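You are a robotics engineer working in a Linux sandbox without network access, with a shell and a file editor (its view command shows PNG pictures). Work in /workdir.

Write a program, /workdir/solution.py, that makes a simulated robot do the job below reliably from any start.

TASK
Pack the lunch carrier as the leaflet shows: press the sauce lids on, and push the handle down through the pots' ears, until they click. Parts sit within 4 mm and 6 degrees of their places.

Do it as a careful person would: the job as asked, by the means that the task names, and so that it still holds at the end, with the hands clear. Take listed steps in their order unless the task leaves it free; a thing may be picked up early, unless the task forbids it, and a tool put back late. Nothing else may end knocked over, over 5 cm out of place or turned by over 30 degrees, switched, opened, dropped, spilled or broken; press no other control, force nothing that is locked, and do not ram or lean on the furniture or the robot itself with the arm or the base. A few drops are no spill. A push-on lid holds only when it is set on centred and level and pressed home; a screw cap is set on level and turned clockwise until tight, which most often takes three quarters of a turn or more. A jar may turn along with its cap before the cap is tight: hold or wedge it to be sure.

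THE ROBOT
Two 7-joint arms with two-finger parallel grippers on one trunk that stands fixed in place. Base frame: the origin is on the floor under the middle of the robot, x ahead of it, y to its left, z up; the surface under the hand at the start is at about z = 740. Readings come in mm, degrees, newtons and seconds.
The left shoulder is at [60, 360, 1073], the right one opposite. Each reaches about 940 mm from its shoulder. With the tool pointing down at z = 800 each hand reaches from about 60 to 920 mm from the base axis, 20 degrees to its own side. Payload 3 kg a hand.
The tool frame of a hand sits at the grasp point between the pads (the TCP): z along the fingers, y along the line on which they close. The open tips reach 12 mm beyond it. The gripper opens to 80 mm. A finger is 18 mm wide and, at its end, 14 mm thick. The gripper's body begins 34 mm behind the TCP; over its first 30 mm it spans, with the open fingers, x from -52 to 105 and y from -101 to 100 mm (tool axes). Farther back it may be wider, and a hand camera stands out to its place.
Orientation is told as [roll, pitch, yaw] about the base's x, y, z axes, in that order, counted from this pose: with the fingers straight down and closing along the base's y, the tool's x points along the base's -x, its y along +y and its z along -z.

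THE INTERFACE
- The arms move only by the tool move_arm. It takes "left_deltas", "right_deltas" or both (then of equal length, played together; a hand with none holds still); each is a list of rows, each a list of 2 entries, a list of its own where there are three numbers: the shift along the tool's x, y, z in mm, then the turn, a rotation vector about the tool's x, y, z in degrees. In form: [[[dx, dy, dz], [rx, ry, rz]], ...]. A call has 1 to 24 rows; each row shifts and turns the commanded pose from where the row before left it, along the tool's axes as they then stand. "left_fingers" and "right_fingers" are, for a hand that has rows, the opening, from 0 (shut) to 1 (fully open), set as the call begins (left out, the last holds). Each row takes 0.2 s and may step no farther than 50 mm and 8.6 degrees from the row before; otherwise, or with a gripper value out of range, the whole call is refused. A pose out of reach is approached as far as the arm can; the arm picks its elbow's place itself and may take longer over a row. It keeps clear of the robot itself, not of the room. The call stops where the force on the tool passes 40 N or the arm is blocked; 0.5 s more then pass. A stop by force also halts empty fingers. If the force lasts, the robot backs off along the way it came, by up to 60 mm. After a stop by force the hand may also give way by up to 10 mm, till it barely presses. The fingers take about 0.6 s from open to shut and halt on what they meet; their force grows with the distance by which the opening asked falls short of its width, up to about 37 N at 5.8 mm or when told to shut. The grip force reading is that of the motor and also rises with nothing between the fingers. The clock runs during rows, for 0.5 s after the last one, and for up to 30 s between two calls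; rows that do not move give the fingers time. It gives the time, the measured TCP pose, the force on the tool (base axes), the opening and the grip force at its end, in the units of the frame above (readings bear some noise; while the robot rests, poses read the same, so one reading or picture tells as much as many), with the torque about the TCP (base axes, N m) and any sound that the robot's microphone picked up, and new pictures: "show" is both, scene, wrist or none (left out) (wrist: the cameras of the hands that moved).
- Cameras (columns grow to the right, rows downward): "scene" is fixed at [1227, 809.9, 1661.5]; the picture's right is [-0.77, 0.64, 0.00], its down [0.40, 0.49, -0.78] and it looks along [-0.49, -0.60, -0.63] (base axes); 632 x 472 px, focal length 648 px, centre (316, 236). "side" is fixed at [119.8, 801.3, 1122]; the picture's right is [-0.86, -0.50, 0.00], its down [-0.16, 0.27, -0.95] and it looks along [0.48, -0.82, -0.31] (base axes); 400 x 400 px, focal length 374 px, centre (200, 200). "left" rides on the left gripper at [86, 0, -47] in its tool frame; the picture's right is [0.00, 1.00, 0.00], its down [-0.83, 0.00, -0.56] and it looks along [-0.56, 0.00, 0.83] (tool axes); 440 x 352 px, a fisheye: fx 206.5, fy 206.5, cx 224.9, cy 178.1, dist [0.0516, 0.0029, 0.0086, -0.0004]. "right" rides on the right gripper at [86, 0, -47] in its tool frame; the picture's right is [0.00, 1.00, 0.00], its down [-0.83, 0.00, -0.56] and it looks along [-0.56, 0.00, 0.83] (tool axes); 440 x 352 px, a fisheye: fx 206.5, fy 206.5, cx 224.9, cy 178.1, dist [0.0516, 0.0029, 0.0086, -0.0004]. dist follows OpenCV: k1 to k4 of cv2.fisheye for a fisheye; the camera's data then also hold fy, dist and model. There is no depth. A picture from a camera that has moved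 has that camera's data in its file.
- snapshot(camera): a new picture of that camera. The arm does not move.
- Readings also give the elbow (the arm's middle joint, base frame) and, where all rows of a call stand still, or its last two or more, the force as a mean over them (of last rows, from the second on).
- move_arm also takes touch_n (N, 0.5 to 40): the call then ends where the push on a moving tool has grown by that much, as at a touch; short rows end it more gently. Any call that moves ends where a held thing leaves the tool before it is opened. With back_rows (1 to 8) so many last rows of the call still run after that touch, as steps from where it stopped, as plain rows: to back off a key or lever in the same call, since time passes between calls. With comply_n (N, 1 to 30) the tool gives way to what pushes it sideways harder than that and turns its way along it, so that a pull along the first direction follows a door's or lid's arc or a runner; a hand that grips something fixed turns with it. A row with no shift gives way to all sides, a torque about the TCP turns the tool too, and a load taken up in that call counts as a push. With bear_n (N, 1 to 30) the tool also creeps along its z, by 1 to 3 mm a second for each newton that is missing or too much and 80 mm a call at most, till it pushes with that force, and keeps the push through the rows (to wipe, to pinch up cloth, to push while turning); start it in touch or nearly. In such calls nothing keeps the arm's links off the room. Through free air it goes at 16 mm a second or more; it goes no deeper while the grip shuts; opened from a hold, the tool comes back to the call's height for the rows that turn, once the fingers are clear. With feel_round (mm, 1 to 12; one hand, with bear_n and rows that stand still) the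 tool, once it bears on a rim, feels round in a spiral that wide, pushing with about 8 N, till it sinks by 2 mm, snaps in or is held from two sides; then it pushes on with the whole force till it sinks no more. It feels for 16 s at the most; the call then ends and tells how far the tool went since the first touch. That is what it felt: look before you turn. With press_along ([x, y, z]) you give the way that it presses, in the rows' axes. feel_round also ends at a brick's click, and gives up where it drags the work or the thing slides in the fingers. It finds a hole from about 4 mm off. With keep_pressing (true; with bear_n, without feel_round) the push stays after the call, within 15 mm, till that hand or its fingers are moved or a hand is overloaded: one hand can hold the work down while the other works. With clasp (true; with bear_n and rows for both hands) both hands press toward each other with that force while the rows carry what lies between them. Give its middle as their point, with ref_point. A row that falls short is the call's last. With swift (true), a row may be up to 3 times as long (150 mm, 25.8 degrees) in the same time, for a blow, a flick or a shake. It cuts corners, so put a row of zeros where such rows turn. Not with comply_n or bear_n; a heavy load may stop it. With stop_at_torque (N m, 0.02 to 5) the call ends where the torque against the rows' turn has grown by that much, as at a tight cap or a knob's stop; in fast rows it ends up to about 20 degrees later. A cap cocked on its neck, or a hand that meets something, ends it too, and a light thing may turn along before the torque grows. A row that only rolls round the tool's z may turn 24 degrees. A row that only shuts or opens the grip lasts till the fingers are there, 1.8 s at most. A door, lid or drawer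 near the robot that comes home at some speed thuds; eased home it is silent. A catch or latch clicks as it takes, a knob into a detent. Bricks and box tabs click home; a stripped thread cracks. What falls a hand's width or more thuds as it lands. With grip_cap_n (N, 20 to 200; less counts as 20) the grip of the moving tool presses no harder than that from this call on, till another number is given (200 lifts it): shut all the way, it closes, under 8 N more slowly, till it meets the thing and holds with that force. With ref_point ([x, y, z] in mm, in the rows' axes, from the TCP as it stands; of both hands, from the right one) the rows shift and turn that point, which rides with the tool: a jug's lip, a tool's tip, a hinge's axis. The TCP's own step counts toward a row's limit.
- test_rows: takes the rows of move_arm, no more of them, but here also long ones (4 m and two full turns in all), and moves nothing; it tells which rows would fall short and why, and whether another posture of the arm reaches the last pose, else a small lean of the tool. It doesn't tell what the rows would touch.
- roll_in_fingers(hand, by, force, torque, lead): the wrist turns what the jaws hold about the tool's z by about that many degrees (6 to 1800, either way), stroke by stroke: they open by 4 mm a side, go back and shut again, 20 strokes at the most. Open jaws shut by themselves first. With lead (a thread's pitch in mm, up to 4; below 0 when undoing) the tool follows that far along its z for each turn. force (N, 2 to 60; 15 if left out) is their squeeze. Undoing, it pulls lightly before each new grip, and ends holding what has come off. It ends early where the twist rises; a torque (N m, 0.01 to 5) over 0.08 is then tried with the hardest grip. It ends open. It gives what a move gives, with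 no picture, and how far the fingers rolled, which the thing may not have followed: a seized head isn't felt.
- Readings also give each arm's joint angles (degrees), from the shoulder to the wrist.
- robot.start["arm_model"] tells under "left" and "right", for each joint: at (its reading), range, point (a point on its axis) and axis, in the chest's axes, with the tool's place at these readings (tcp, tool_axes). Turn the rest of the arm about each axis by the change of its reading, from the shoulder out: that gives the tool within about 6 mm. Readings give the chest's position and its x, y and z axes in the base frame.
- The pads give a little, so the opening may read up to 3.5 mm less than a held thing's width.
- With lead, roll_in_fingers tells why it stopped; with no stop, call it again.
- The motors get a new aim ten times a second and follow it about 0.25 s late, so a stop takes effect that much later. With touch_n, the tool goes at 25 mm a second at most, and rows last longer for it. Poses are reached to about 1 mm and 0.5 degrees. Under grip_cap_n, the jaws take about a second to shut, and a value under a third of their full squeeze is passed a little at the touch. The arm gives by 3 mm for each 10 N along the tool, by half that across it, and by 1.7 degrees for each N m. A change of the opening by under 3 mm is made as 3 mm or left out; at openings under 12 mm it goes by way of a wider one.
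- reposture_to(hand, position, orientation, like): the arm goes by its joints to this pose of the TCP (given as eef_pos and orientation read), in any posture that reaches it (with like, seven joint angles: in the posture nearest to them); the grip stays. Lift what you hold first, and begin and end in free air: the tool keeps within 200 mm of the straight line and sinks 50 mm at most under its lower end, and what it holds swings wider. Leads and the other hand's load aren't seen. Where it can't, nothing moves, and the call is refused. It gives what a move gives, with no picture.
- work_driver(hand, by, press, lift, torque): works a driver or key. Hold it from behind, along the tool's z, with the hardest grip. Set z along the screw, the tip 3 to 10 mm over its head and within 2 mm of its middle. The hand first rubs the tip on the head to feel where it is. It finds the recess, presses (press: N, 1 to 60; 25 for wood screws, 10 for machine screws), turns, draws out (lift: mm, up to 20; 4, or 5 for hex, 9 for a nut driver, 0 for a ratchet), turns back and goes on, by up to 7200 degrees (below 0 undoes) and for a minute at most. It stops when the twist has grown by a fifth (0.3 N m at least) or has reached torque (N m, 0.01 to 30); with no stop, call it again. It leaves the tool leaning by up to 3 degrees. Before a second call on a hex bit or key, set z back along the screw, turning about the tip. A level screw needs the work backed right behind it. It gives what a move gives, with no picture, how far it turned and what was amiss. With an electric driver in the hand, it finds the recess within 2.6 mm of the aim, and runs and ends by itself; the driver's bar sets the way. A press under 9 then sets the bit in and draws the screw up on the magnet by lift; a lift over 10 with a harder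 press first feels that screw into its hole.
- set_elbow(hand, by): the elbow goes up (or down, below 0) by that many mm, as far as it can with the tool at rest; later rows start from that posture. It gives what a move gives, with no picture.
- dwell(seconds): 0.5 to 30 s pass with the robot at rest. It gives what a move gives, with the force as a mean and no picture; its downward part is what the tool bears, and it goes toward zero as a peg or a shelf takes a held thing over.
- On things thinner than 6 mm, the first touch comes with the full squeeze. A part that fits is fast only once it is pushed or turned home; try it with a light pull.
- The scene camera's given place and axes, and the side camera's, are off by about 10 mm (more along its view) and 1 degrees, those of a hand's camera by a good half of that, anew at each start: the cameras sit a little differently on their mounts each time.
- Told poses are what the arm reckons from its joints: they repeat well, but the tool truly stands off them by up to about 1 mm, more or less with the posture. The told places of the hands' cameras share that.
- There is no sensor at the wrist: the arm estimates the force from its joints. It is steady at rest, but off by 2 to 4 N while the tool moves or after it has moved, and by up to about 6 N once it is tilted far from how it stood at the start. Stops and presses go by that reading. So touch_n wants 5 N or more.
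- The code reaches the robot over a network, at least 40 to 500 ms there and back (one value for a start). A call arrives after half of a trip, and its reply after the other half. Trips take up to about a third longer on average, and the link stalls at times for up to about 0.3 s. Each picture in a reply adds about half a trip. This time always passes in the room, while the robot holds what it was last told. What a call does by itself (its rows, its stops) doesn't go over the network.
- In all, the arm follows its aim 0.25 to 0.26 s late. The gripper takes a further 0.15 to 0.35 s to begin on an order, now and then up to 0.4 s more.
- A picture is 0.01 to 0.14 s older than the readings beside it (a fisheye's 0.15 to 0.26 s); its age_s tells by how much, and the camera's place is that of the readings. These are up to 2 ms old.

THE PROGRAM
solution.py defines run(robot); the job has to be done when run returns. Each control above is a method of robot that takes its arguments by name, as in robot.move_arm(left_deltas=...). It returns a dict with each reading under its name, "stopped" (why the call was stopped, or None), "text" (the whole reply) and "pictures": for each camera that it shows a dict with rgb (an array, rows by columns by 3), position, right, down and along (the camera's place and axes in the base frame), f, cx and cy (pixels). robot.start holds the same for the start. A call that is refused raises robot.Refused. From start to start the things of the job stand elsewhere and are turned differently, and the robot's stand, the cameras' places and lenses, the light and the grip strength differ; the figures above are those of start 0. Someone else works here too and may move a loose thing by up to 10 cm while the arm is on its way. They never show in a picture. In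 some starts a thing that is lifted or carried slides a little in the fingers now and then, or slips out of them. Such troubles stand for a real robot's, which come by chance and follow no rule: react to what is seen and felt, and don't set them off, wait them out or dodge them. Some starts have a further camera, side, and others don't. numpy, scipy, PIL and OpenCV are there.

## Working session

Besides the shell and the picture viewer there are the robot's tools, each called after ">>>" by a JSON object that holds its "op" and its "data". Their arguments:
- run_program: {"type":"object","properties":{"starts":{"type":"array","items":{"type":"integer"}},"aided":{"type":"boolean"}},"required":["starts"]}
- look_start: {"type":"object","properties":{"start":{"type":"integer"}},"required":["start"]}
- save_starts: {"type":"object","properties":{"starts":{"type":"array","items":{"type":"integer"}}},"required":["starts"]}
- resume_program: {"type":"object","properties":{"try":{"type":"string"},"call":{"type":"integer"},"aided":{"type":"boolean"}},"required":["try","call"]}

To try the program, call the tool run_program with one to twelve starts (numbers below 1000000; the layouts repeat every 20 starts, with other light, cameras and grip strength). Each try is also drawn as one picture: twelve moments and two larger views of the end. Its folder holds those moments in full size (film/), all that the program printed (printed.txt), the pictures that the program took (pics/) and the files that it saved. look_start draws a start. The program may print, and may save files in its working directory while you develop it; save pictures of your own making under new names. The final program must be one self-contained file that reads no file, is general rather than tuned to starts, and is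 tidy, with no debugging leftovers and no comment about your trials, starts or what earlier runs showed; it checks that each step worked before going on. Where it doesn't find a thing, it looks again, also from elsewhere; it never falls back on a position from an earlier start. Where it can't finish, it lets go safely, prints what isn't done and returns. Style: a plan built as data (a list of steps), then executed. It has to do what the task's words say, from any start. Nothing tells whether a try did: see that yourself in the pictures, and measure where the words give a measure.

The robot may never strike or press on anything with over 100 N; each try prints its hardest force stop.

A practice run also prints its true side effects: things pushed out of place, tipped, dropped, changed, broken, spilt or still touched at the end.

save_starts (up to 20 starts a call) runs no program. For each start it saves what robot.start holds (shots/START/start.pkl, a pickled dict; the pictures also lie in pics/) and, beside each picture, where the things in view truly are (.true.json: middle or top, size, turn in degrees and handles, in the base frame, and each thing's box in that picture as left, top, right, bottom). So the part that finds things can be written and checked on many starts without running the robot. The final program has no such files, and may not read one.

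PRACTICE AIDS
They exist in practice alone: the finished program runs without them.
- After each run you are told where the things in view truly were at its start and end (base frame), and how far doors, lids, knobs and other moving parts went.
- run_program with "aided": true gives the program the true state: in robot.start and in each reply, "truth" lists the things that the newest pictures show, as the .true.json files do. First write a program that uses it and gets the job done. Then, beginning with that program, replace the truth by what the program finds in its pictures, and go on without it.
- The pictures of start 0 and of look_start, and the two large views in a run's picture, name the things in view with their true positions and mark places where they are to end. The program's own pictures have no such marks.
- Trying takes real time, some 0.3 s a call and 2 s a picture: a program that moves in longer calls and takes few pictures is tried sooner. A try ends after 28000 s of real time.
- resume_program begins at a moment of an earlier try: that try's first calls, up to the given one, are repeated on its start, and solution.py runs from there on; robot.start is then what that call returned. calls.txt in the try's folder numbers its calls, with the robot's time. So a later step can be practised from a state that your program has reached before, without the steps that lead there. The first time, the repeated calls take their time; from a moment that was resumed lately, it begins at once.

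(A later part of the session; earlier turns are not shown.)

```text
truly, at the end (base frame, mm): blue carrier pot middle [550.0, -38.0, 773.0], turned -179.0 degrees; yellow carrier pot middle [550.0, -39.0, 818.0], turned 180.0 degrees; green carrier pot middle [522.0, 125.0, 773.0], turned -90.0 degrees; red carrier lid middle [763.0, 328.0, 763.0], turned 102.0 degrees; boiled potato middle [522.0, -8.0, 769.0], turned 45.0 degrees; corn cob slice middle [577.0, -12.0, 811.0], turned 44.0 degrees; boiled potato middle [523.0, -64.0, 769.0], turned -40.0 degrees; corn cob slice middle [522.0, -63.0, 811.0], turned -92.0 degrees; boiled potato middle [578.0, -64.0, 769.0], turned 25.0 degrees; corn cob slice middle [576.0, -65.0, 811.0], turned -15.0 degrees; boiled potato middle [576.0, -7.0, 769.0], turned 76.0 degrees; corn cob slice middle [524.0, -11.0, 811.0], turned -122.0 degrees; chilli sauce cup middle [635.0, 351.0, 762.0], turned 81.0 degrees; chilli sauce cup middle [560.0, 260.0, 762.0], turned -90.0 degrees; sauce cup lid middle [447.0, 376.0, 750.0], turned -133.0 degrees; sauce cup lid middle [466.0, 253.0, 752.0], turned 96.0 degrees
a corn slice into each quarter of the yellow pot: the corn slice does not go down to its place
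a corn slice into each quarter of the yellow pot: the corn slice does not go down to its place
a corn slice into each quarter of the yellow pot: the corn slice has slipped
a corn slice into each quarter of the yellow pot: no hand can get at a corn slice
a corn slice into each quarter of the yellow pot: no hand can get at a corn slice
a corn slice into each quarter of the yellow pot: no hand can get at a corn slice
a corn slice into each quarter of the yellow pot: no hand can get at a corn slice
Not done: a corn slice into each quarter of the yellow pot; the green pot onto the yellow one; a sauce cup into each ring of the green pot; a lid pressed onto each sauce cup; the red lid onto the green pot; the handle pushed down through the ears. Reason: no hand can get at a corn slice.

start 119: the program ran to its end; ended at 883 s after 472 calls; force stops 0; side effects: none; picture: runs/015_start119/film.png
truly, at the start (base frame, mm): blue carrier pot middle [640.0, -250.0, 773.0], turned -90.0 degrees; yellow carrier pot middle [683.0, -75.0, 773.0], turned -90.0 degrees; green carrier pot middle [522.0, -75.0, 773.0], turned -90.0 degrees; red carrier lid middle [696.0, 197.0, 762.0], turned 49.0 degrees; boiled potato middle [720.0, -472.0, 764.0], turned 163.0 degrees; corn cob slice middle [560.0, -375.0, 761.0], turned -90.0 degrees; boiled potato middle [851.0, -534.0, 756.0], turned 130.0 degrees; corn cob slice middle [560.0, -443.0, 761.0], turned -90.0 degrees; boiled potato middle [647.0, -375.0, 764.0], turned 10.0 degrees; corn cob slice middle [480.0, -390.0, 761.0], turned 34.0 degrees; boiled potato middle [715.0, -390.0, 764.0], turned -56.0 degrees; corn cob slice middle [620.0, -439.0, 761.0], turned 6.0 degrees; chilli sauce cup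 middle [557.0, 162.0, 762.0], turned -113.0 degrees; chilli sauce cup middle [682.0, 44.0, 762.0], turned 101.0 degrees; sauce cup lid middle [477.0, 147.0, 752.0], turned -134.0 degrees; sauce cup lid middle [430.0, 50.0, 750.0], turned -152.0 degrees
truly, at the end (base frame, mm): blue carrier pot middle [642.0, -249.0, 773.0], turned -90.0 degrees; yellow carrier pot middle [644.0, -249.0, 818.0], turned -91.0 degrees; green carrier pot middle [522.0, -75.0, 773.0], turned -90.0 degrees; red carrier lid middle [696.0, 197.0, 762.0], turned 49.0 degrees; boiled potato middle [667.0, -276.0, 769.0], turned -148.0 degrees; corn cob slice middle [670.0, -277.0, 811.0], turned -1.0 degrees; boiled potato middle [616.0, -224.0, 769.0], turned -35.0 degrees; corn cob slice middle [560.0, -443.0, 761.0], turned -90.0 degrees; boiled potato middle [670.0, -223.0, 769.0], turned -36.0 degrees; corn cob slice middle [480.0, -390.0, 761.0], turned 34.0 degrees; boiled potato middle [615.0, -276.0, 769.0], turned -147.0 degrees; corn cob slice middle [620.0, -439.0, 761.0], turned 7.0 degrees; chilli sauce cup middle [557.0, 162.0, 762.0], turned -113.0 degrees; chilli sauce cup middle [682.0, 44.0, 762.0], turned 101.0 degrees; sauce cup lid middle [477.0, 147.0, 752.0], turned -134.0 degrees; sauce cup lid middle [430.0, 50.0, 750.0], turned -152.0 degrees
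a potato into each quarter of the blue pot: the fingers missed the potato
a corn slice into each quarter of the yellow pot: the corn slice is not where it was set
a corn slice into each quarter of the yellow pot: the corn slice is not where it was set
a corn slice into each quarter of the yellow pot: no hand can get at a corn slice
a corn slice into each quarter of the yellow pot: no hand can get at a corn slice
a corn slice into each quarter of the yellow pot: no hand can get at a corn slice
a corn slice into each quarter of the yellow pot: no hand can get at a corn slice
a corn slice into each quarter of the yellow pot: no hand can get at a corn slice
a corn slice into each quarter of the yellow pot: no hand can get at a corn slice
a corn slice into each quarter of the yellow pot: no hand can get at a corn slice
a corn slice into each quarter of the yellow pot: no hand can get at a corn slice
a corn slice into each quarter of the yellow pot: no hand can get at a corn slice
a corn slice into each quarter of the yellow pot: no hand can get at a corn slice
a corn slice into each quarter of the yellow pot: no hand can get at a corn slice
a corn slice into each quarter of the yellow pot: no hand can get at a corn slice
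Not done: a corn slice into each quarter of the yellow pot; the green pot onto the yellow one; a sauce cup into each ring of the green pot; a lid pressed onto each sauce cup; the red lid onto the green pot; the handle pushed down through the ears. Reason: no hand can get at a corn slice.
```

```bash
cd /workdir/runs; ls -la --time-style=full-iso 015_start101/state_* | awk '{print $7}' | sort | sed -n '1p;$p'; for s in 102 107; do echo == $s; grep -v '^   #' 015_start$s/log.txt | grep -v 'STATE\|TAG set\|TAG inspect' | sed -n '2,40p' | cut -c1-190; done
```

```text
21:21:20.911872970
21:36:23.645159434
== 102
SCENE blue pot[677.3 -45.3 747.9]y-2.5t0.1 yellow pot[681.3 124.7 748.2]y90.0t0.2 green pot[520.6 125.1 748.2]y90.0t0.0 red lid[750.3 321.2 747.6]y-0.0t0.2 handle[ 677.3 -385.3  756. ]y89.9t
TAG take right cost 53 potato[ 535.8 -274.3  747.8]y-0.0t0.0 pick [ 535.8 -277.8  772.3]rpy[ 0. -7. 90.] put [702.9 -21.9 776.8]rpy[ 0. -7. 42.]
TOOK True potato[ 535.8 -274.7  747.9]y90.0t0.0 | true-est [-0.8 -0.3 25.7] tilt 1
HOLD potato slide(tool) [ 5.1  0.5 -4.8] rot [0. 0. 0.] agree 0.93 used True | true-est [ 3.9  3.9 -4.2] tilt 1
FOLLOW True blue pot[677.1 -44.7 747.9]y-2.5t0.1 moved [-0.2  0.6] -0.0 agree 0.74 | true-est [ 0.9 -1.3  0.1] tilt 0 yaw 0.5
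LOWER short 2.5 end [705.3 -18.9 752.3]y42.5t0.1 is [705.4 -18.6 762.8]y42.6t0.1
FOLLOW True blue pot[678.9 -42.7 747.9]y-3.0t0.1 moved [1.8 2. ] -0.5 agree 0.68 | true-est [ 1.  -1.3  0.1] tilt 0 yaw 0.0
CHECK potato err [2.6 3.1 1. ]y-0.0t0.0 agree 0.85 | true-est [ 0.9  0.1 -0.8] tilt 0
INSPECT False
TAG take right cost 110 potato[710.1 -14.1 752.3]y-3.0t0.0 pick [707.5 -16.5 784.8]rpy[-0. -7. 42.] put [704.8 -19.5 784.8]rpy[ 0. -7. 42.]
TOOK True potato[710.1 -14.4 753.3]y42.0t0.0 | true-est [-0.1  0.4 25.3] tilt 0
HOLD potato slide(tool) [-1.  -0.7  0.8] rot [0. 0. 0.] agree 0.86 used False | true-est [-0.   0.2  0.1] tilt 0
FOLLOW True blue pot[679.  -42.8 747.9]y-3.0t0.1 moved [ 0.1 -0.1] 0.0 agree 0.64 | true-est [ 0.9 -1.2  0.1] tilt 0 yaw 0.0
LOWER short 0.9 end [707.4 -17.3 752.3]y42.0t0.1 is [708.1 -16.2 753.3]y42.0t0.3
FOLLOW True blue pot[678.8 -42.8 747.9]y-3.3t0.1 moved [-0.2  0. ] -0.2 agree 0.68 | true-est [ 1.2 -1.2  0.1] tilt 0 yaw 0.3
CHECK potato err [-0.8  1.   1.4]y-0.0t0.0 agree 0.86 | true-est [ 1.4  0.3 -1.2] tilt 0
INSPECT True
TAG take right cost 57 potato[ 715.2 -243.5  747.8]y0.0t0.0 pick [ 713.4 -240.5  772.3]rpy[ -0.   7. 120.] put [701.9 -68.7 776.9]rpy[  0.   7. 132.]
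TOOK True potato[ 715.7 -244.   748.2]y120.0t0.0 | true-est [ 0.3 -1.  25.4] tilt 0
HOLD potato slide(tool) [-0.8 -0.3  0.3] rot [0. 0. 0.] agree 0.81 used False | true-est [ 0.  -1.2 -0.2] tilt 1
FOLLOW True blue pot[679.1 -43.6 747.9]y-3.3t0.1 moved [ 0.3 -0.9] 0.0 agree 0.63 | true-est [ 0.9 -0.4  0.1] tilt 0 yaw 0.3
LOWER short 0.5 end [704.5 -72.1 752.3]y131.7t0.1 is [704.4 -72.6 760.9]y131.8t0.2
FOLLOW True blue pot[678.7 -43.2 747.9]y-3.0t0.1 moved [-0.3  0.4] 0.3 agree 0.64 | true-est [ 1.2 -0.8  0.1] tilt 0 yaw 0.0
CHECK potato err [-0.9 -0.3 -0.3]y-0.0t0.0 agree 0.63 | true-est [ 1.6 -1.2  0.6] tilt 0
INSPECT True
TAG take right cost 59 potato[526.2 -53.6 748. ]y-0.0t0.0 pick [523.7 -56.  772.5]rpy[ 0. -7. 45.] put [655.6 -17.4 776.9]rpy[  0.  -7. 132.]
TOOK True potato[525.8 -54.  748. ]y45.0t0.0 | true-est [ 1.2 -0.  24.6] tilt 1
HOLD potato slide(tool) [-4.9 -0.5  2.9] rot [0. 0. 0.] agree 0.76 used True | true-est [ 1.8 -3.7  2.7] tilt 1
FOLLOW True blue pot[678.8 -43.3 747.9]y-3.0t0.1 moved [ 0.  -0.1] 0.0 agree 0.76 | true-est [ 1.2 -0.7  0.1] tilt 0 yaw 0.0
LOWER short 0.6 end [653.2 -15.  752.4]y132.0t0.1 is [652.7 -15.  761. ]y132.1t0.0
FOLLOW True blue pot[678.8 -43.6 747.9]y-3.0t0.1 moved [ 0.1 -0.2] 0.0 agree 0.61 | true-est [ 1.2 -0.4  0.1] tilt 0 yaw 0.0
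CHECK potato err [ 0.8 -4.3  0.9]y-0.0t0.0 agree 0.81 | true-est [ 0.1  0.5 -0.7] tilt 0
INSPECT False
TAG take right cost 105 potato[653.8 -19.5 752.4]y-3.0t0.0 pick [656.8 -21.4 784.9]rpy[  0.  -7. 147.] put [655.7 -17.8 784.9]rpy[  0.  -7. 132.]
TOOK True potato[653.9 -19.5 753.2]y147.0t0.0 | true-est [ 0.1 -0.5 25.4] tilt 0
HOLD potato slide(tool) [ 5.3 -0.5 -2.3] rot [0. 0. 0.] agree 0.93 used True | true-est [-4.3  3.8 -1.4] tilt 1
FOLLOW True blue pot[678.7 -43.3 747.9]y-3.0t0.1 moved [-0.1  0.3] 0.0 agree 0.64 | true-est [ 1.2 -0.7  0.1] tilt 0 yaw 0.0
LOWER short 2.2 end [653.2 -14.9 752.4]y132.0t0.1 is [653.  -15.3 754.6]y131.8t0.1
FOLLOW True blue pot[675.5 -43.2 747.9]y-1.5t0.1 moved [-3.3  0.1] 1.5 agree 0.62 | true-est [ 1.5 -0.8  0.1] tilt 0 yaw -0.5
== 107
SCENE blue pot[639.6 -50.8 748. ]y90.0t0.3 yellow pot[682.5 124.7 748. ]y-90.0t0.1 green pot[473.4 104.5 748. ]y80.3t0.2 red lid[692.1 330.2 747.6]y0.0t0.0 handle[ 679.1 -385.7  756. ]y90.0t
TAG take right cost 53 potato[ 645.2 -243.8  747.7]y0.0t0.0 pick [ 642.7 -246.2  772.2]rpy[-0. -7. 45.] put [615.2 -26.2 777.1]rpy[  0.  -7. 135.]
TOOK True potato[ 644.4 -244.   748.1]y45.0t0.0 | true-est [ 1.6  2.  24.5] tilt 0
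HOLD potato slide(tool) [-1.5  1.   0.8] rot [0. 0. 0.] agree 0.92 used False | true-est [-1.3  1.9 -0. ] tilt 0
FOLLOW True blue pot[638.6 -50.9 748. ]y90.0t0.3 moved [-1.1 -0.2] 0.0 agree 0.59 | true-est [1.3 0.9 0. ] tilt 0 yaw -0.0
LOWER short -0.2 end [611.6 -23.9 752.6]y135.0t0.3 is [611.4 -23.8 760.4]y135.2t0.1
FOLLOW True blue pot[639.2 -50.9 748. ]y90.0t0.3 moved [0.7 0. ] 0.0 agree 0.62 | true-est [0.7 0.9 0. ] tilt 0 yaw -0.0
CHECK potato err [-0.2  1.3  0.7]y0.0t0.0 agree 0.90 | true-est [-0.   2.1 -0.7] tilt 0
INSPECT True
TAG take right cost 54 potato[ 644.5 -176.2  748. ]y0.0t0.0 pick [ 644.5 -179.7  772.5]rpy[ 0. -7. 90.] put [663.9 -26.4 776.9]rpy[ 0. -7. 45.]
TOOK True potato[ 644.8 -176.3  748.2]y90.0t0.0 | true-est [ 0.2  1.3 24.4] tilt 1
HOLD potato slide(tool) [ 4.9  0.1 -5.8] rot [0. 0. 0.] agree 0.88 used True | true-est [ 5.3  3.7 -4.5] tilt 1
FOLLOW True blue pot[638.8 -50.5 748. ]y90.0t0.3 moved [-0.4  0.5] 0.0 agree 0.73 | true-est [1.  0.4 0. ] tilt 0 yaw -0.0
LOWER short 2.3 end [665.9 -23.5 752.4]y45.0t0.3 is [666.2 -23.7 762.6]y44.9t0.2
FOLLOW True blue pot[640.9 -51.2 748. ]y89.5t0.3 moved [ 2.1 -0.8] -0.5 agree 0.79 | true-est [1.  0.2 0. ] tilt 0 yaw 0.5
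CHECK potato err [ 4.7 -1.7  1. ]y-0.0t0.0 agree 0.87 | true-est [ 2.   0.8 -0.8] tilt 0
INSPECT False
PRINT a potato into each quarter of the blue pot: no hand can get at a potato
TAG survey potato
FOLLOW True blue pot[641.2 -51.3 748. ]y89.8t0.3 moved [ 0.3 -0.1] 0.2 agree 0.69 | true-est [0.6 0.3 0. ] tilt 0 yaw 0.2
SCENE yellow pot[682.2 124.6 748.1]y-90.0t0.1 green pot[473.  104.4 747.9]y80.2t0.1 red lid[692.1 330.4 747.6]y-0.0t0.0 handle[ 679.  -385.6  756. ]y90.1t90.0 potato[ 773.9 -391.1  739.8]y0.
PRINT a potato into each quarter of the blue pot: no hand can get at a potato
TAG survey potato
FOLLOW True blue pot[641.4 -51.2 748. ]y89.8t0.3 moved [0.2 0.1] 0.0 agree 0.67 | true-est [0.5 0.1 0. ] tilt 0 yaw 0.2
SCENE yellow pot[682.4 124.8 748.2]y-90.0t0.2 green pot[473.3 104.5 747.8]y80.2t0.1 red lid[692.2 330.4 747.7]y-0.0t0.1 handle[ 679. -386.  756.]y89.9t90.0 potato[ 774.  -391.2  739.8]y0.0t0
PRINT a potato into each quarter of the blue pot: no hand can get at a potato
TAG survey potato
FOLLOW True blue pot[641.4 -51.2 748. ]y89.8t0.3 moved [ 0.  -0.1] 0.0 agree 0.68 | true-est [0.4 0.2 0. ] tilt 0 yaw 0.2
SCENE yellow pot[682.3 124.7 748.1]y-90.0t0.2 green pot[473.2 104.4 747.8]y80.5t0.1 red lid[692.1 330.3 747.6]y-0.0t0.1 handle[ 679.3 -385.7  756. ]y90.1t90.0 potato[ 774.2 -391.1  739.8]y0.
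PRINT a potato into each quarter of the blue pot: no hand can get at a potato
TAG survey potato
FOLLOW True blue pot[641.3 -51.1 748. ]y89.8t0.3 moved [-0.1  0.2] 0.0 agree 0.68 | true-est [0.6 0.  0. ] tilt 0 yaw 0.2
SCENE yellow pot[682.3 124.7 748.3]y-90.0t0.2 green pot[473.2 104.6 748. ]y80.2t0.1 red lid[692.3 330.2 747.7]y-0.0t0.1 handle[ 679.  -385.5  756. ]y90.1t90.0 potato[ 774.  -391.   739.8]y0.
PRINT a potato into each quarter of the blue pot: no hand can get at a potato
TAG survey potato
FOLLOW True blue pot[641.3 -51.3 748. ]y89.8t0.3 moved [ 0.  -0.3] 0.0 agree 0.67 | true-est [0.5 0.3 0. ] tilt 0 yaw 0.2
SCENE yellow pot[682.3 124.6 748.2]y90.0t0.1 green pot[473.1 104.4 748. ]y80.2t0.1 red lid[692.  330.3 747.6]y-0.0t0.1 handle[ 679.  -386.1  756. ]y89.8t90.0 potato[ 774.1 -391.   739.8]y0.0
PRINT a potato into each quarter of the blue pot: no hand can get at a potato
TAG survey potato
```

```bash
cd /workdir/dev; wc -l src/*; cat src/10_geometry* src/20_view*
```

```text
  126 src/10_geometry.py
  234 src/20_view.py
  189 src/30_things.py
  196 src/40_scene.py
  170 src/50_hand.py
  416 src/60_job.py
 1331 total
import copy
import itertools
from dataclasses import dataclass, replace

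import cv2
import numpy as np
from scipy.ndimage import gaussian_filter1d
from scipy.optimize import linear_sum_assignment
from scipy.spatial.transform import Rotation

# ---------------------------------------------------------------- geometry

UP = np.array([0.0, 0.0, 1.0])
FINGERS_DOWN = np.diag([-1.0, 1.0, -1.0])


def vec(*values):
    return np.array(values, float)


def length(v):
    return np.linalg.norm(v, axis=-1)


def unit(v):
    return v / np.maximum(length(v), 1e-9)[..., None]


def heading(degrees):
    """Level unit vector(s) at this angle from the x axis."""
    a = np.radians(degrees)
    return np.stack([np.cos(a), np.sin(a), np.zeros_like(a)], -1)


def bearing(v):
    return float(np.degrees(np.arctan2(v[1], v[0])))


def wrap(degrees, period=360.0):
    return (degrees + period / 2) % period - period / 2


def turn(rotation_vector):
    """Rotation matrix of a rotation vector given in degrees."""
    return Rotation.from_rotvec(np.array(rotation_vector, float), degrees=True).as_matrix()


def turn_of(matrix):
    return Rotation.from_matrix(matrix).as_rotvec(degrees=True)


def angle_between(a, b):
    return float(np.degrees(np.arccos(np.clip(unit(a) @ unit(b), -1, 1))))


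def swing(a, b):
    """The least rotation that takes direction a to direction b."""
    return turn(unit(np.cross(a, b)) * angle_between(a, b))


def attitude(yaw=0.0, pitch=0.0, roll=0.0):
    """Tool axes for an orientation as the robot tells it."""
    return Rotation.from_euler("xyz", [roll, pitch, yaw], degrees=True).as_matrix() @ FINGERS_DOWN


def apart(a, b):
    """Distance between two places as seen from above."""
    return float(np.hypot(a[0] - b[0], a[1] - b[1]))


class Pose:
    """A place with three axes; `pose @ x` carries a pose or points out of its frame."""

    def __init__(self, place=(0, 0, 0), axes=np.eye(3)):
        self.place, self.axes = np.array(place, float), axes

    def __matmul__(self, other):
        if isinstance(other, Pose):
            return Pose(self @ other.place, self.axes @ other.axes)
        return other @ self.axes.T + self.place

    @property
    def inverse(self):
        return Pose(-self.place @ self.axes, self.axes.T)

    @property
    def axis(self):
        return self.axes[:, 2]

    @property
    def tilt(self):
        return angle_between(self.axis, UP)

    @property
    def yaw(self):
        return bearing(self.axes[:, 0])

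    def shifted(self, shift):
        return Pose(self.place + shift, self.axes)

    def at_height(self, z):
        return Pose((*self.place[:2], z), self.axes)

    def turned(self, degrees):
        """Turned about its own axis."""
        return Pose(self.place, self.axes @ turn(UP * degrees))

    def nudged(self, change):
        """Shifted and turned in its own frame by six numbers."""
        return self @ Pose(change[:3], turn(change[3:6]))


def upright(place, yaw=0.0):
    return Pose(place, turn(UP * yaw))


def solve(misfits, start, spread, scale):
    """Robust least squares; each unknown is expected within its `spread` of zero."""
    x, loose = start.copy(), np.flatnonzero(spread)
    for _ in range(5):
        now = misfits(x)
        slopes = np.stack([(misfits(x + 0.01 * step) - now) / 0.01 for step in np.eye(len(x))[loose]], 1)
        weighted = slopes.T * 0.5 / (1 + (now / scale) ** 2)
        firmness = 1 / spread[loose] ** 2
        x[loose] -= np.linalg.solve(weighted @ slopes + np.diag(firmness), weighted @ now + firmness * x[loose])
    return x


# ---------------------------------------------------------------- pictures

class Lens:
    """What is known of one hand's camera: its true seat and its colour balance."""

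    WOOD = vec(140, 104, 69)

    def __init__(self):
        self.seat = np.zeros(6)
        self.gain = np.ones(3, np.float32)

    def balance(self, views):
        rgb = np.concatenate([view.rgb[:240].reshape(-1, 3) for view in views]) + 1
        r, g, b = rgb.T
        wood = (g > 0.5 * r) & (g < 0.9 * r) & (b > 0.3 * g) & (b < 0.72 * g) & (r > 45)
        if wood.sum() > 2000:
            self.gain = (self.WOOD / np.median(rgb[wood], 0)).astype(np.float32)


class View:
    """One picture of a hand's fisheye camera, with the hand's pose at that moment."""

    def __init__(self, picture, hand_pose, gap, lens):
        self.hand_pose, self.gap, self.lens = hand_pose, gap, lens
        self.rgb = cv2.GaussianBlur(picture["rgb"].astype(np.float32), (0, 0), 0.7)
        u, _, vt = np.linalg.svd(np.stack([picture[key] for key in ("right", "down", "along")], 1))
        self.told = Pose(picture["position"], u @ vt)
        self.focal = vec(picture["f"], picture["fy"])
        self.centre = vec(picture["cx"], picture["cy"])
        self.bend = np.append(np.array(picture["dist"], float)[::-1], 1.0)
        self.covered = np.zeros(self.rgb.shape[:2], np.uint8)
        self.reseat()

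    def reseat(self):
        self.camera = self.told.nudged(self.lens.seat)

    def at(self, hand_pose):
        """The same view with the hand elsewhere; at Pose() places count in the tool's frame."""
        view = copy.copy(self)
        view.camera, view.hand_pose = hand_pose @ self.hand_pose.inverse @ self.camera, hand_pose
        return view

    def behind(self, blocks):
        """The same view, without the parts of the picture that these blocks cover."""
        view = copy.copy(self)
        view.covered = np.zeros_like(self.covered)
        for block in blocks:
            cv2.fillConvexPoly(view.covered, cv2.convexHull(self.project(block.points).astype(np.int32)), 1)
        view.covered = cv2.dilate(view.covered, np.ones((9, 9)))
        return view

    def project(self, points):
        q = (points - self.camera.place) @ self.camera.axes
        off = np.hypot(q[..., 0], q[..., 1])
        angle = np.arctan2(off, q[..., 2])
        bent = angle * np.polyval(self.bend, np.minimum(angle, 1.4) ** 2)
        return self.centre + self.focal * q[..., :2] * (bent / np.maximum(off, 1e-9))[..., None]

    def sees(self, points, margin=2.0):
        """Which points are in the picture and not behind the hand's own fingers or body."""
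        uv = self.project(points)
        seen = (uv > 2).all(-1) & (uv < vec(*self.rgb.shape[1::-1]) - 3).all(-1)
        column, row = np.moveaxis((uv * seen[..., None]).astype(int), -1, 0)
        seen &= (length(uv - self.centre) < 1.08 * self.focal[0]) & (self.covered[row, column] == 0)
        to_tool = self.hand_pose.inverse
        eye, q = to_tool @ self.camera.place, to_tool @ points
        for x in (21.0, 9.0, 0.0, -9.0):
            part = (eye[0] - x) / np.maximum(eye[0] - q[..., 0], 1e-6)
            y, z = (eye[k] + part * (q[..., k] - eye[k]) for k in (1, 2))
            out = np.abs(y) - self.gap / 2
            finger = (z < 12 + margin) & (out > -margin) & (out < 18 - 0.35 * z + margin)
            seen &= ~((z < margin - 32 if x > 10 else finger) & (part < 1))
        return seen

    def clarity(self, points):
        """About 1 for a place seen from straight above at 300 mm; less from afar or aslant."""
        ray = self.camera.place - points
        return 300 * ray[..., 2] ** 2 / length(ray) ** 3

    def pixels(self, uv):
        """White-balanced colours at these picture places."""
        flat = uv.reshape(-1, uv.shape[-2], 2).astype(np.float32)
        rgb = cv2.remap(self.rgb, flat, None, cv2.INTER_LINEAR, borderMode=cv2.BORDER_REPLICATE)
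        return rgb.reshape(uv.shape[:-1] + (3,)) * self.lens.gain + 1.0

    def colours(self, points):
        return self.pixels(self.project(points))


def darkness(rgb):
    return -0.5 * np.log(rgb.mean(-1) + 10)


def hue(rgb):
    """Two numbers that tell a colour whatever the light's strength."""
    logs = np.log(rgb + 3)
    return logs[..., 1:] - logs[..., :2]


def like(colour):
    return lambda rgb: -length(hue(rgb) - colour)


def redness(low, high, sign=1):
    return lambda rgb: sign * 2 * np.clip(-hue(rgb)[..., 0], low, high)


def greyness(rgb):
    return -2 * np.clip(length(hue(rgb)), 0.12, 0.4)


def tint(colour, *tolerance):
    """A test of colours that gives 1 for this hue and 0 for others."""
    return lambda rgb: np.exp(-length((hue(rgb) - colour) / vec(*tolerance)) ** 4)


def black(rgb):
    return np.clip((75 - rgb.max(-1)) / 20, 0, 1) * (length(hue(rgb)) < 0.25)


# ---------------------------------------------------------------- outlines

class Sweep:
    """One side of the outline of a convex section drawn along a line or round an axis.

    `feature` maps colours to a value that falls on leaving the section; with None any
    change of colour counts as its edge.
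    """

    def __init__(self, corners, along, side, feature, radial=None):
        self.corners, self.along, self.side = corners, along, side
        self.feature, self.radial = feature, radial

    def silhouette(self, eye):
        """The outline's points as seen from `eye`, and the way out of the section at each."""
        points = self.corners.mean(1)
        for _ in range(2):
            out = unit(np.cross(points - eye, self.along))
            if self.radial is not None:
                out *= np.sign((out * self.radial).sum(-1))[:, None]
            out *= self.side
            farthest = np.einsum("nkc,nc->nk", self.corners, out).argmax(1)
            points = self.corners[np.arange(len(out)), farthest]
        return points, out


def ring(section, side, feature, count=60):
    """Outer (1) or inner (-1) outline of a section of (radius, height) corners."""
    radial, (radius, height) = heading(np.arange(count) * 360.0 / count), vec(*section).T
    corners = radial[:, None] * radius[:, None] + UP * height[:, None]
    return Sweep(corners, np.cross(UP, radial), side, feature, radial)


def oval(radius, height, wide, tall):
    return [(radius + wide * x, height + tall * z) for x, z, _ in heading(np.arange(0, 360, 7.5))]


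def bar(start, end, corners, feature, count=24):
    """Both long outlines of a straight bar whose section has these corners."""
    spine = np.linspace(start, end, count)
    along = np.tile(unit(spine[-1] - spine[0]), (count, 1))
    return [Sweep(spine[:, None] + vec(*corners), along, side, feature) for side in (1, -1)]


class Edges:
    """The edges that one view shows within `reach` pixels of a sweep's outline."""

    def __init__(self, view, sweep, pose, reach):
        self.view, self.sweep = view, sweep
        self.points, out = sweep.silhouette(pose.inverse @ view.camera.place)
        uv = view.project(pose @ self.points)
        along = unit(view.project(pose @ (self.points + 0.3 * sweep.along)) - uv)
        self.normal = along[:, ::-1] * vec(1, -1)
        self.normal *= np.sign(((view.project(pose @ (self.points + 0.3 * out)) - uv) * self.normal).sum(-1))[:, None]
        steps = np.arange(-reach - 3, reach + 3.1, 0.5)
        line = uv[:, None] + steps[:, None] * self.normal[:, None]
        rgb = sum(view.pixels(line + k * along[:, None]) for k in (-1, 0, 1)) / 3
        change, steps, rows = rgb[:, :-4] - rgb[:, 4:], steps[2:-2], np.arange(len(uv))
        if sweep.feature:
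            fall = sweep.feature(rgb[:, :-4]) - sweep.feature(rgb[:, 4:])
        else:
            fall = 0.5 * length(change) / (rgb[:, 2:-2].mean(-1) + 30)
        best = 4 + (fall * (1 - 0.5 * (steps / (reach + 1)) ** 2))[:, 4:-4].argmax(1)
        near = best[:, None] + np.arange(-4, 5)
        slope = np.einsum("nkc,nc->nk", change[rows[:, None], near], change[rows, best])
        weight = np.maximum(slope - 0.6 * slope.max(1, keepdims=True), 1e-9)
        self.found = uv + ((weight * steps[near]).sum(1) / weight.sum(1))[:, None] * self.normal
        self.visible = view.sees(pose @ self.points)
        self.good = self.visible & (fall[rows, best] > 0.05)

    def misfit(self, pose):
        """Pixels by which the outline, at this pose, lies outside the edges found."""
        return ((self.view.project(pose @ self.points) - self.found) * self.normal).sum(-1)[self.good]


def agreement(edges, pose):
    """The share of the visible outline that lies on an edge."""
    hits = sum(np.exp(-(e.misfit(pose) / 1.5) ** 2).sum() for e in edges)
    return hits / max(sum(e.visible.sum() for e in edges), 20)


def fit(outline, guess, views, spread, reaches=(12, 7, 4, 2.5, 2)):
    """Moves a pose till the outline lies on the pictures' edges; gives it and its agreement."""
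    change = np.zeros(6)
    for reach in reaches:
        edges = [Edges(view, sweep, guess.nudged(change), reach) for view in views for sweep in outline]

        def misfits(x):
            pose = guess.nudged(x)
            return np.concatenate([e.misfit(pose) for e in edges])

        change = solve(misfits, change, vec(*spread), max(0.6, reach / 5))
    pose = guess.nudged(change)
    return pose, agreement(edges, pose)


def ridge(start, end, count):
    """Points along a thin bright edge, each with the direction across it."""
    points = np.linspace(start, end, count)
    return np.stack([points, np.tile(unit(np.cross(points[-1] - points[0], UP)), (count, 1))], 1)


def fit_yaw(ridges, pose, views, within):
    """Turns a pose about its axis till its ridges lie on bright lines."""
    yaws = np.arange(-within, within + 0.1, 0.25)
    across = np.stack([ridges[:, 0] + step * ridges[:, 1] for step in (-2.6, 0, 2.6)])
    points = pose @ np.einsum("yij,snj->syni", turn(UP * yaws[:, None]), across)
    contrast = np.zeros(len(yaws))
    for view in views:
        left, middle, right = darkness(view.colours(points))
        contrast += (np.clip((left + right) / 2 - middle, -0.1, 0.1) * view.sees(points[1])).mean(1)
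    return pose.turned(yaws[gaussian_filter1d(contrast, 3).argmax()])
```

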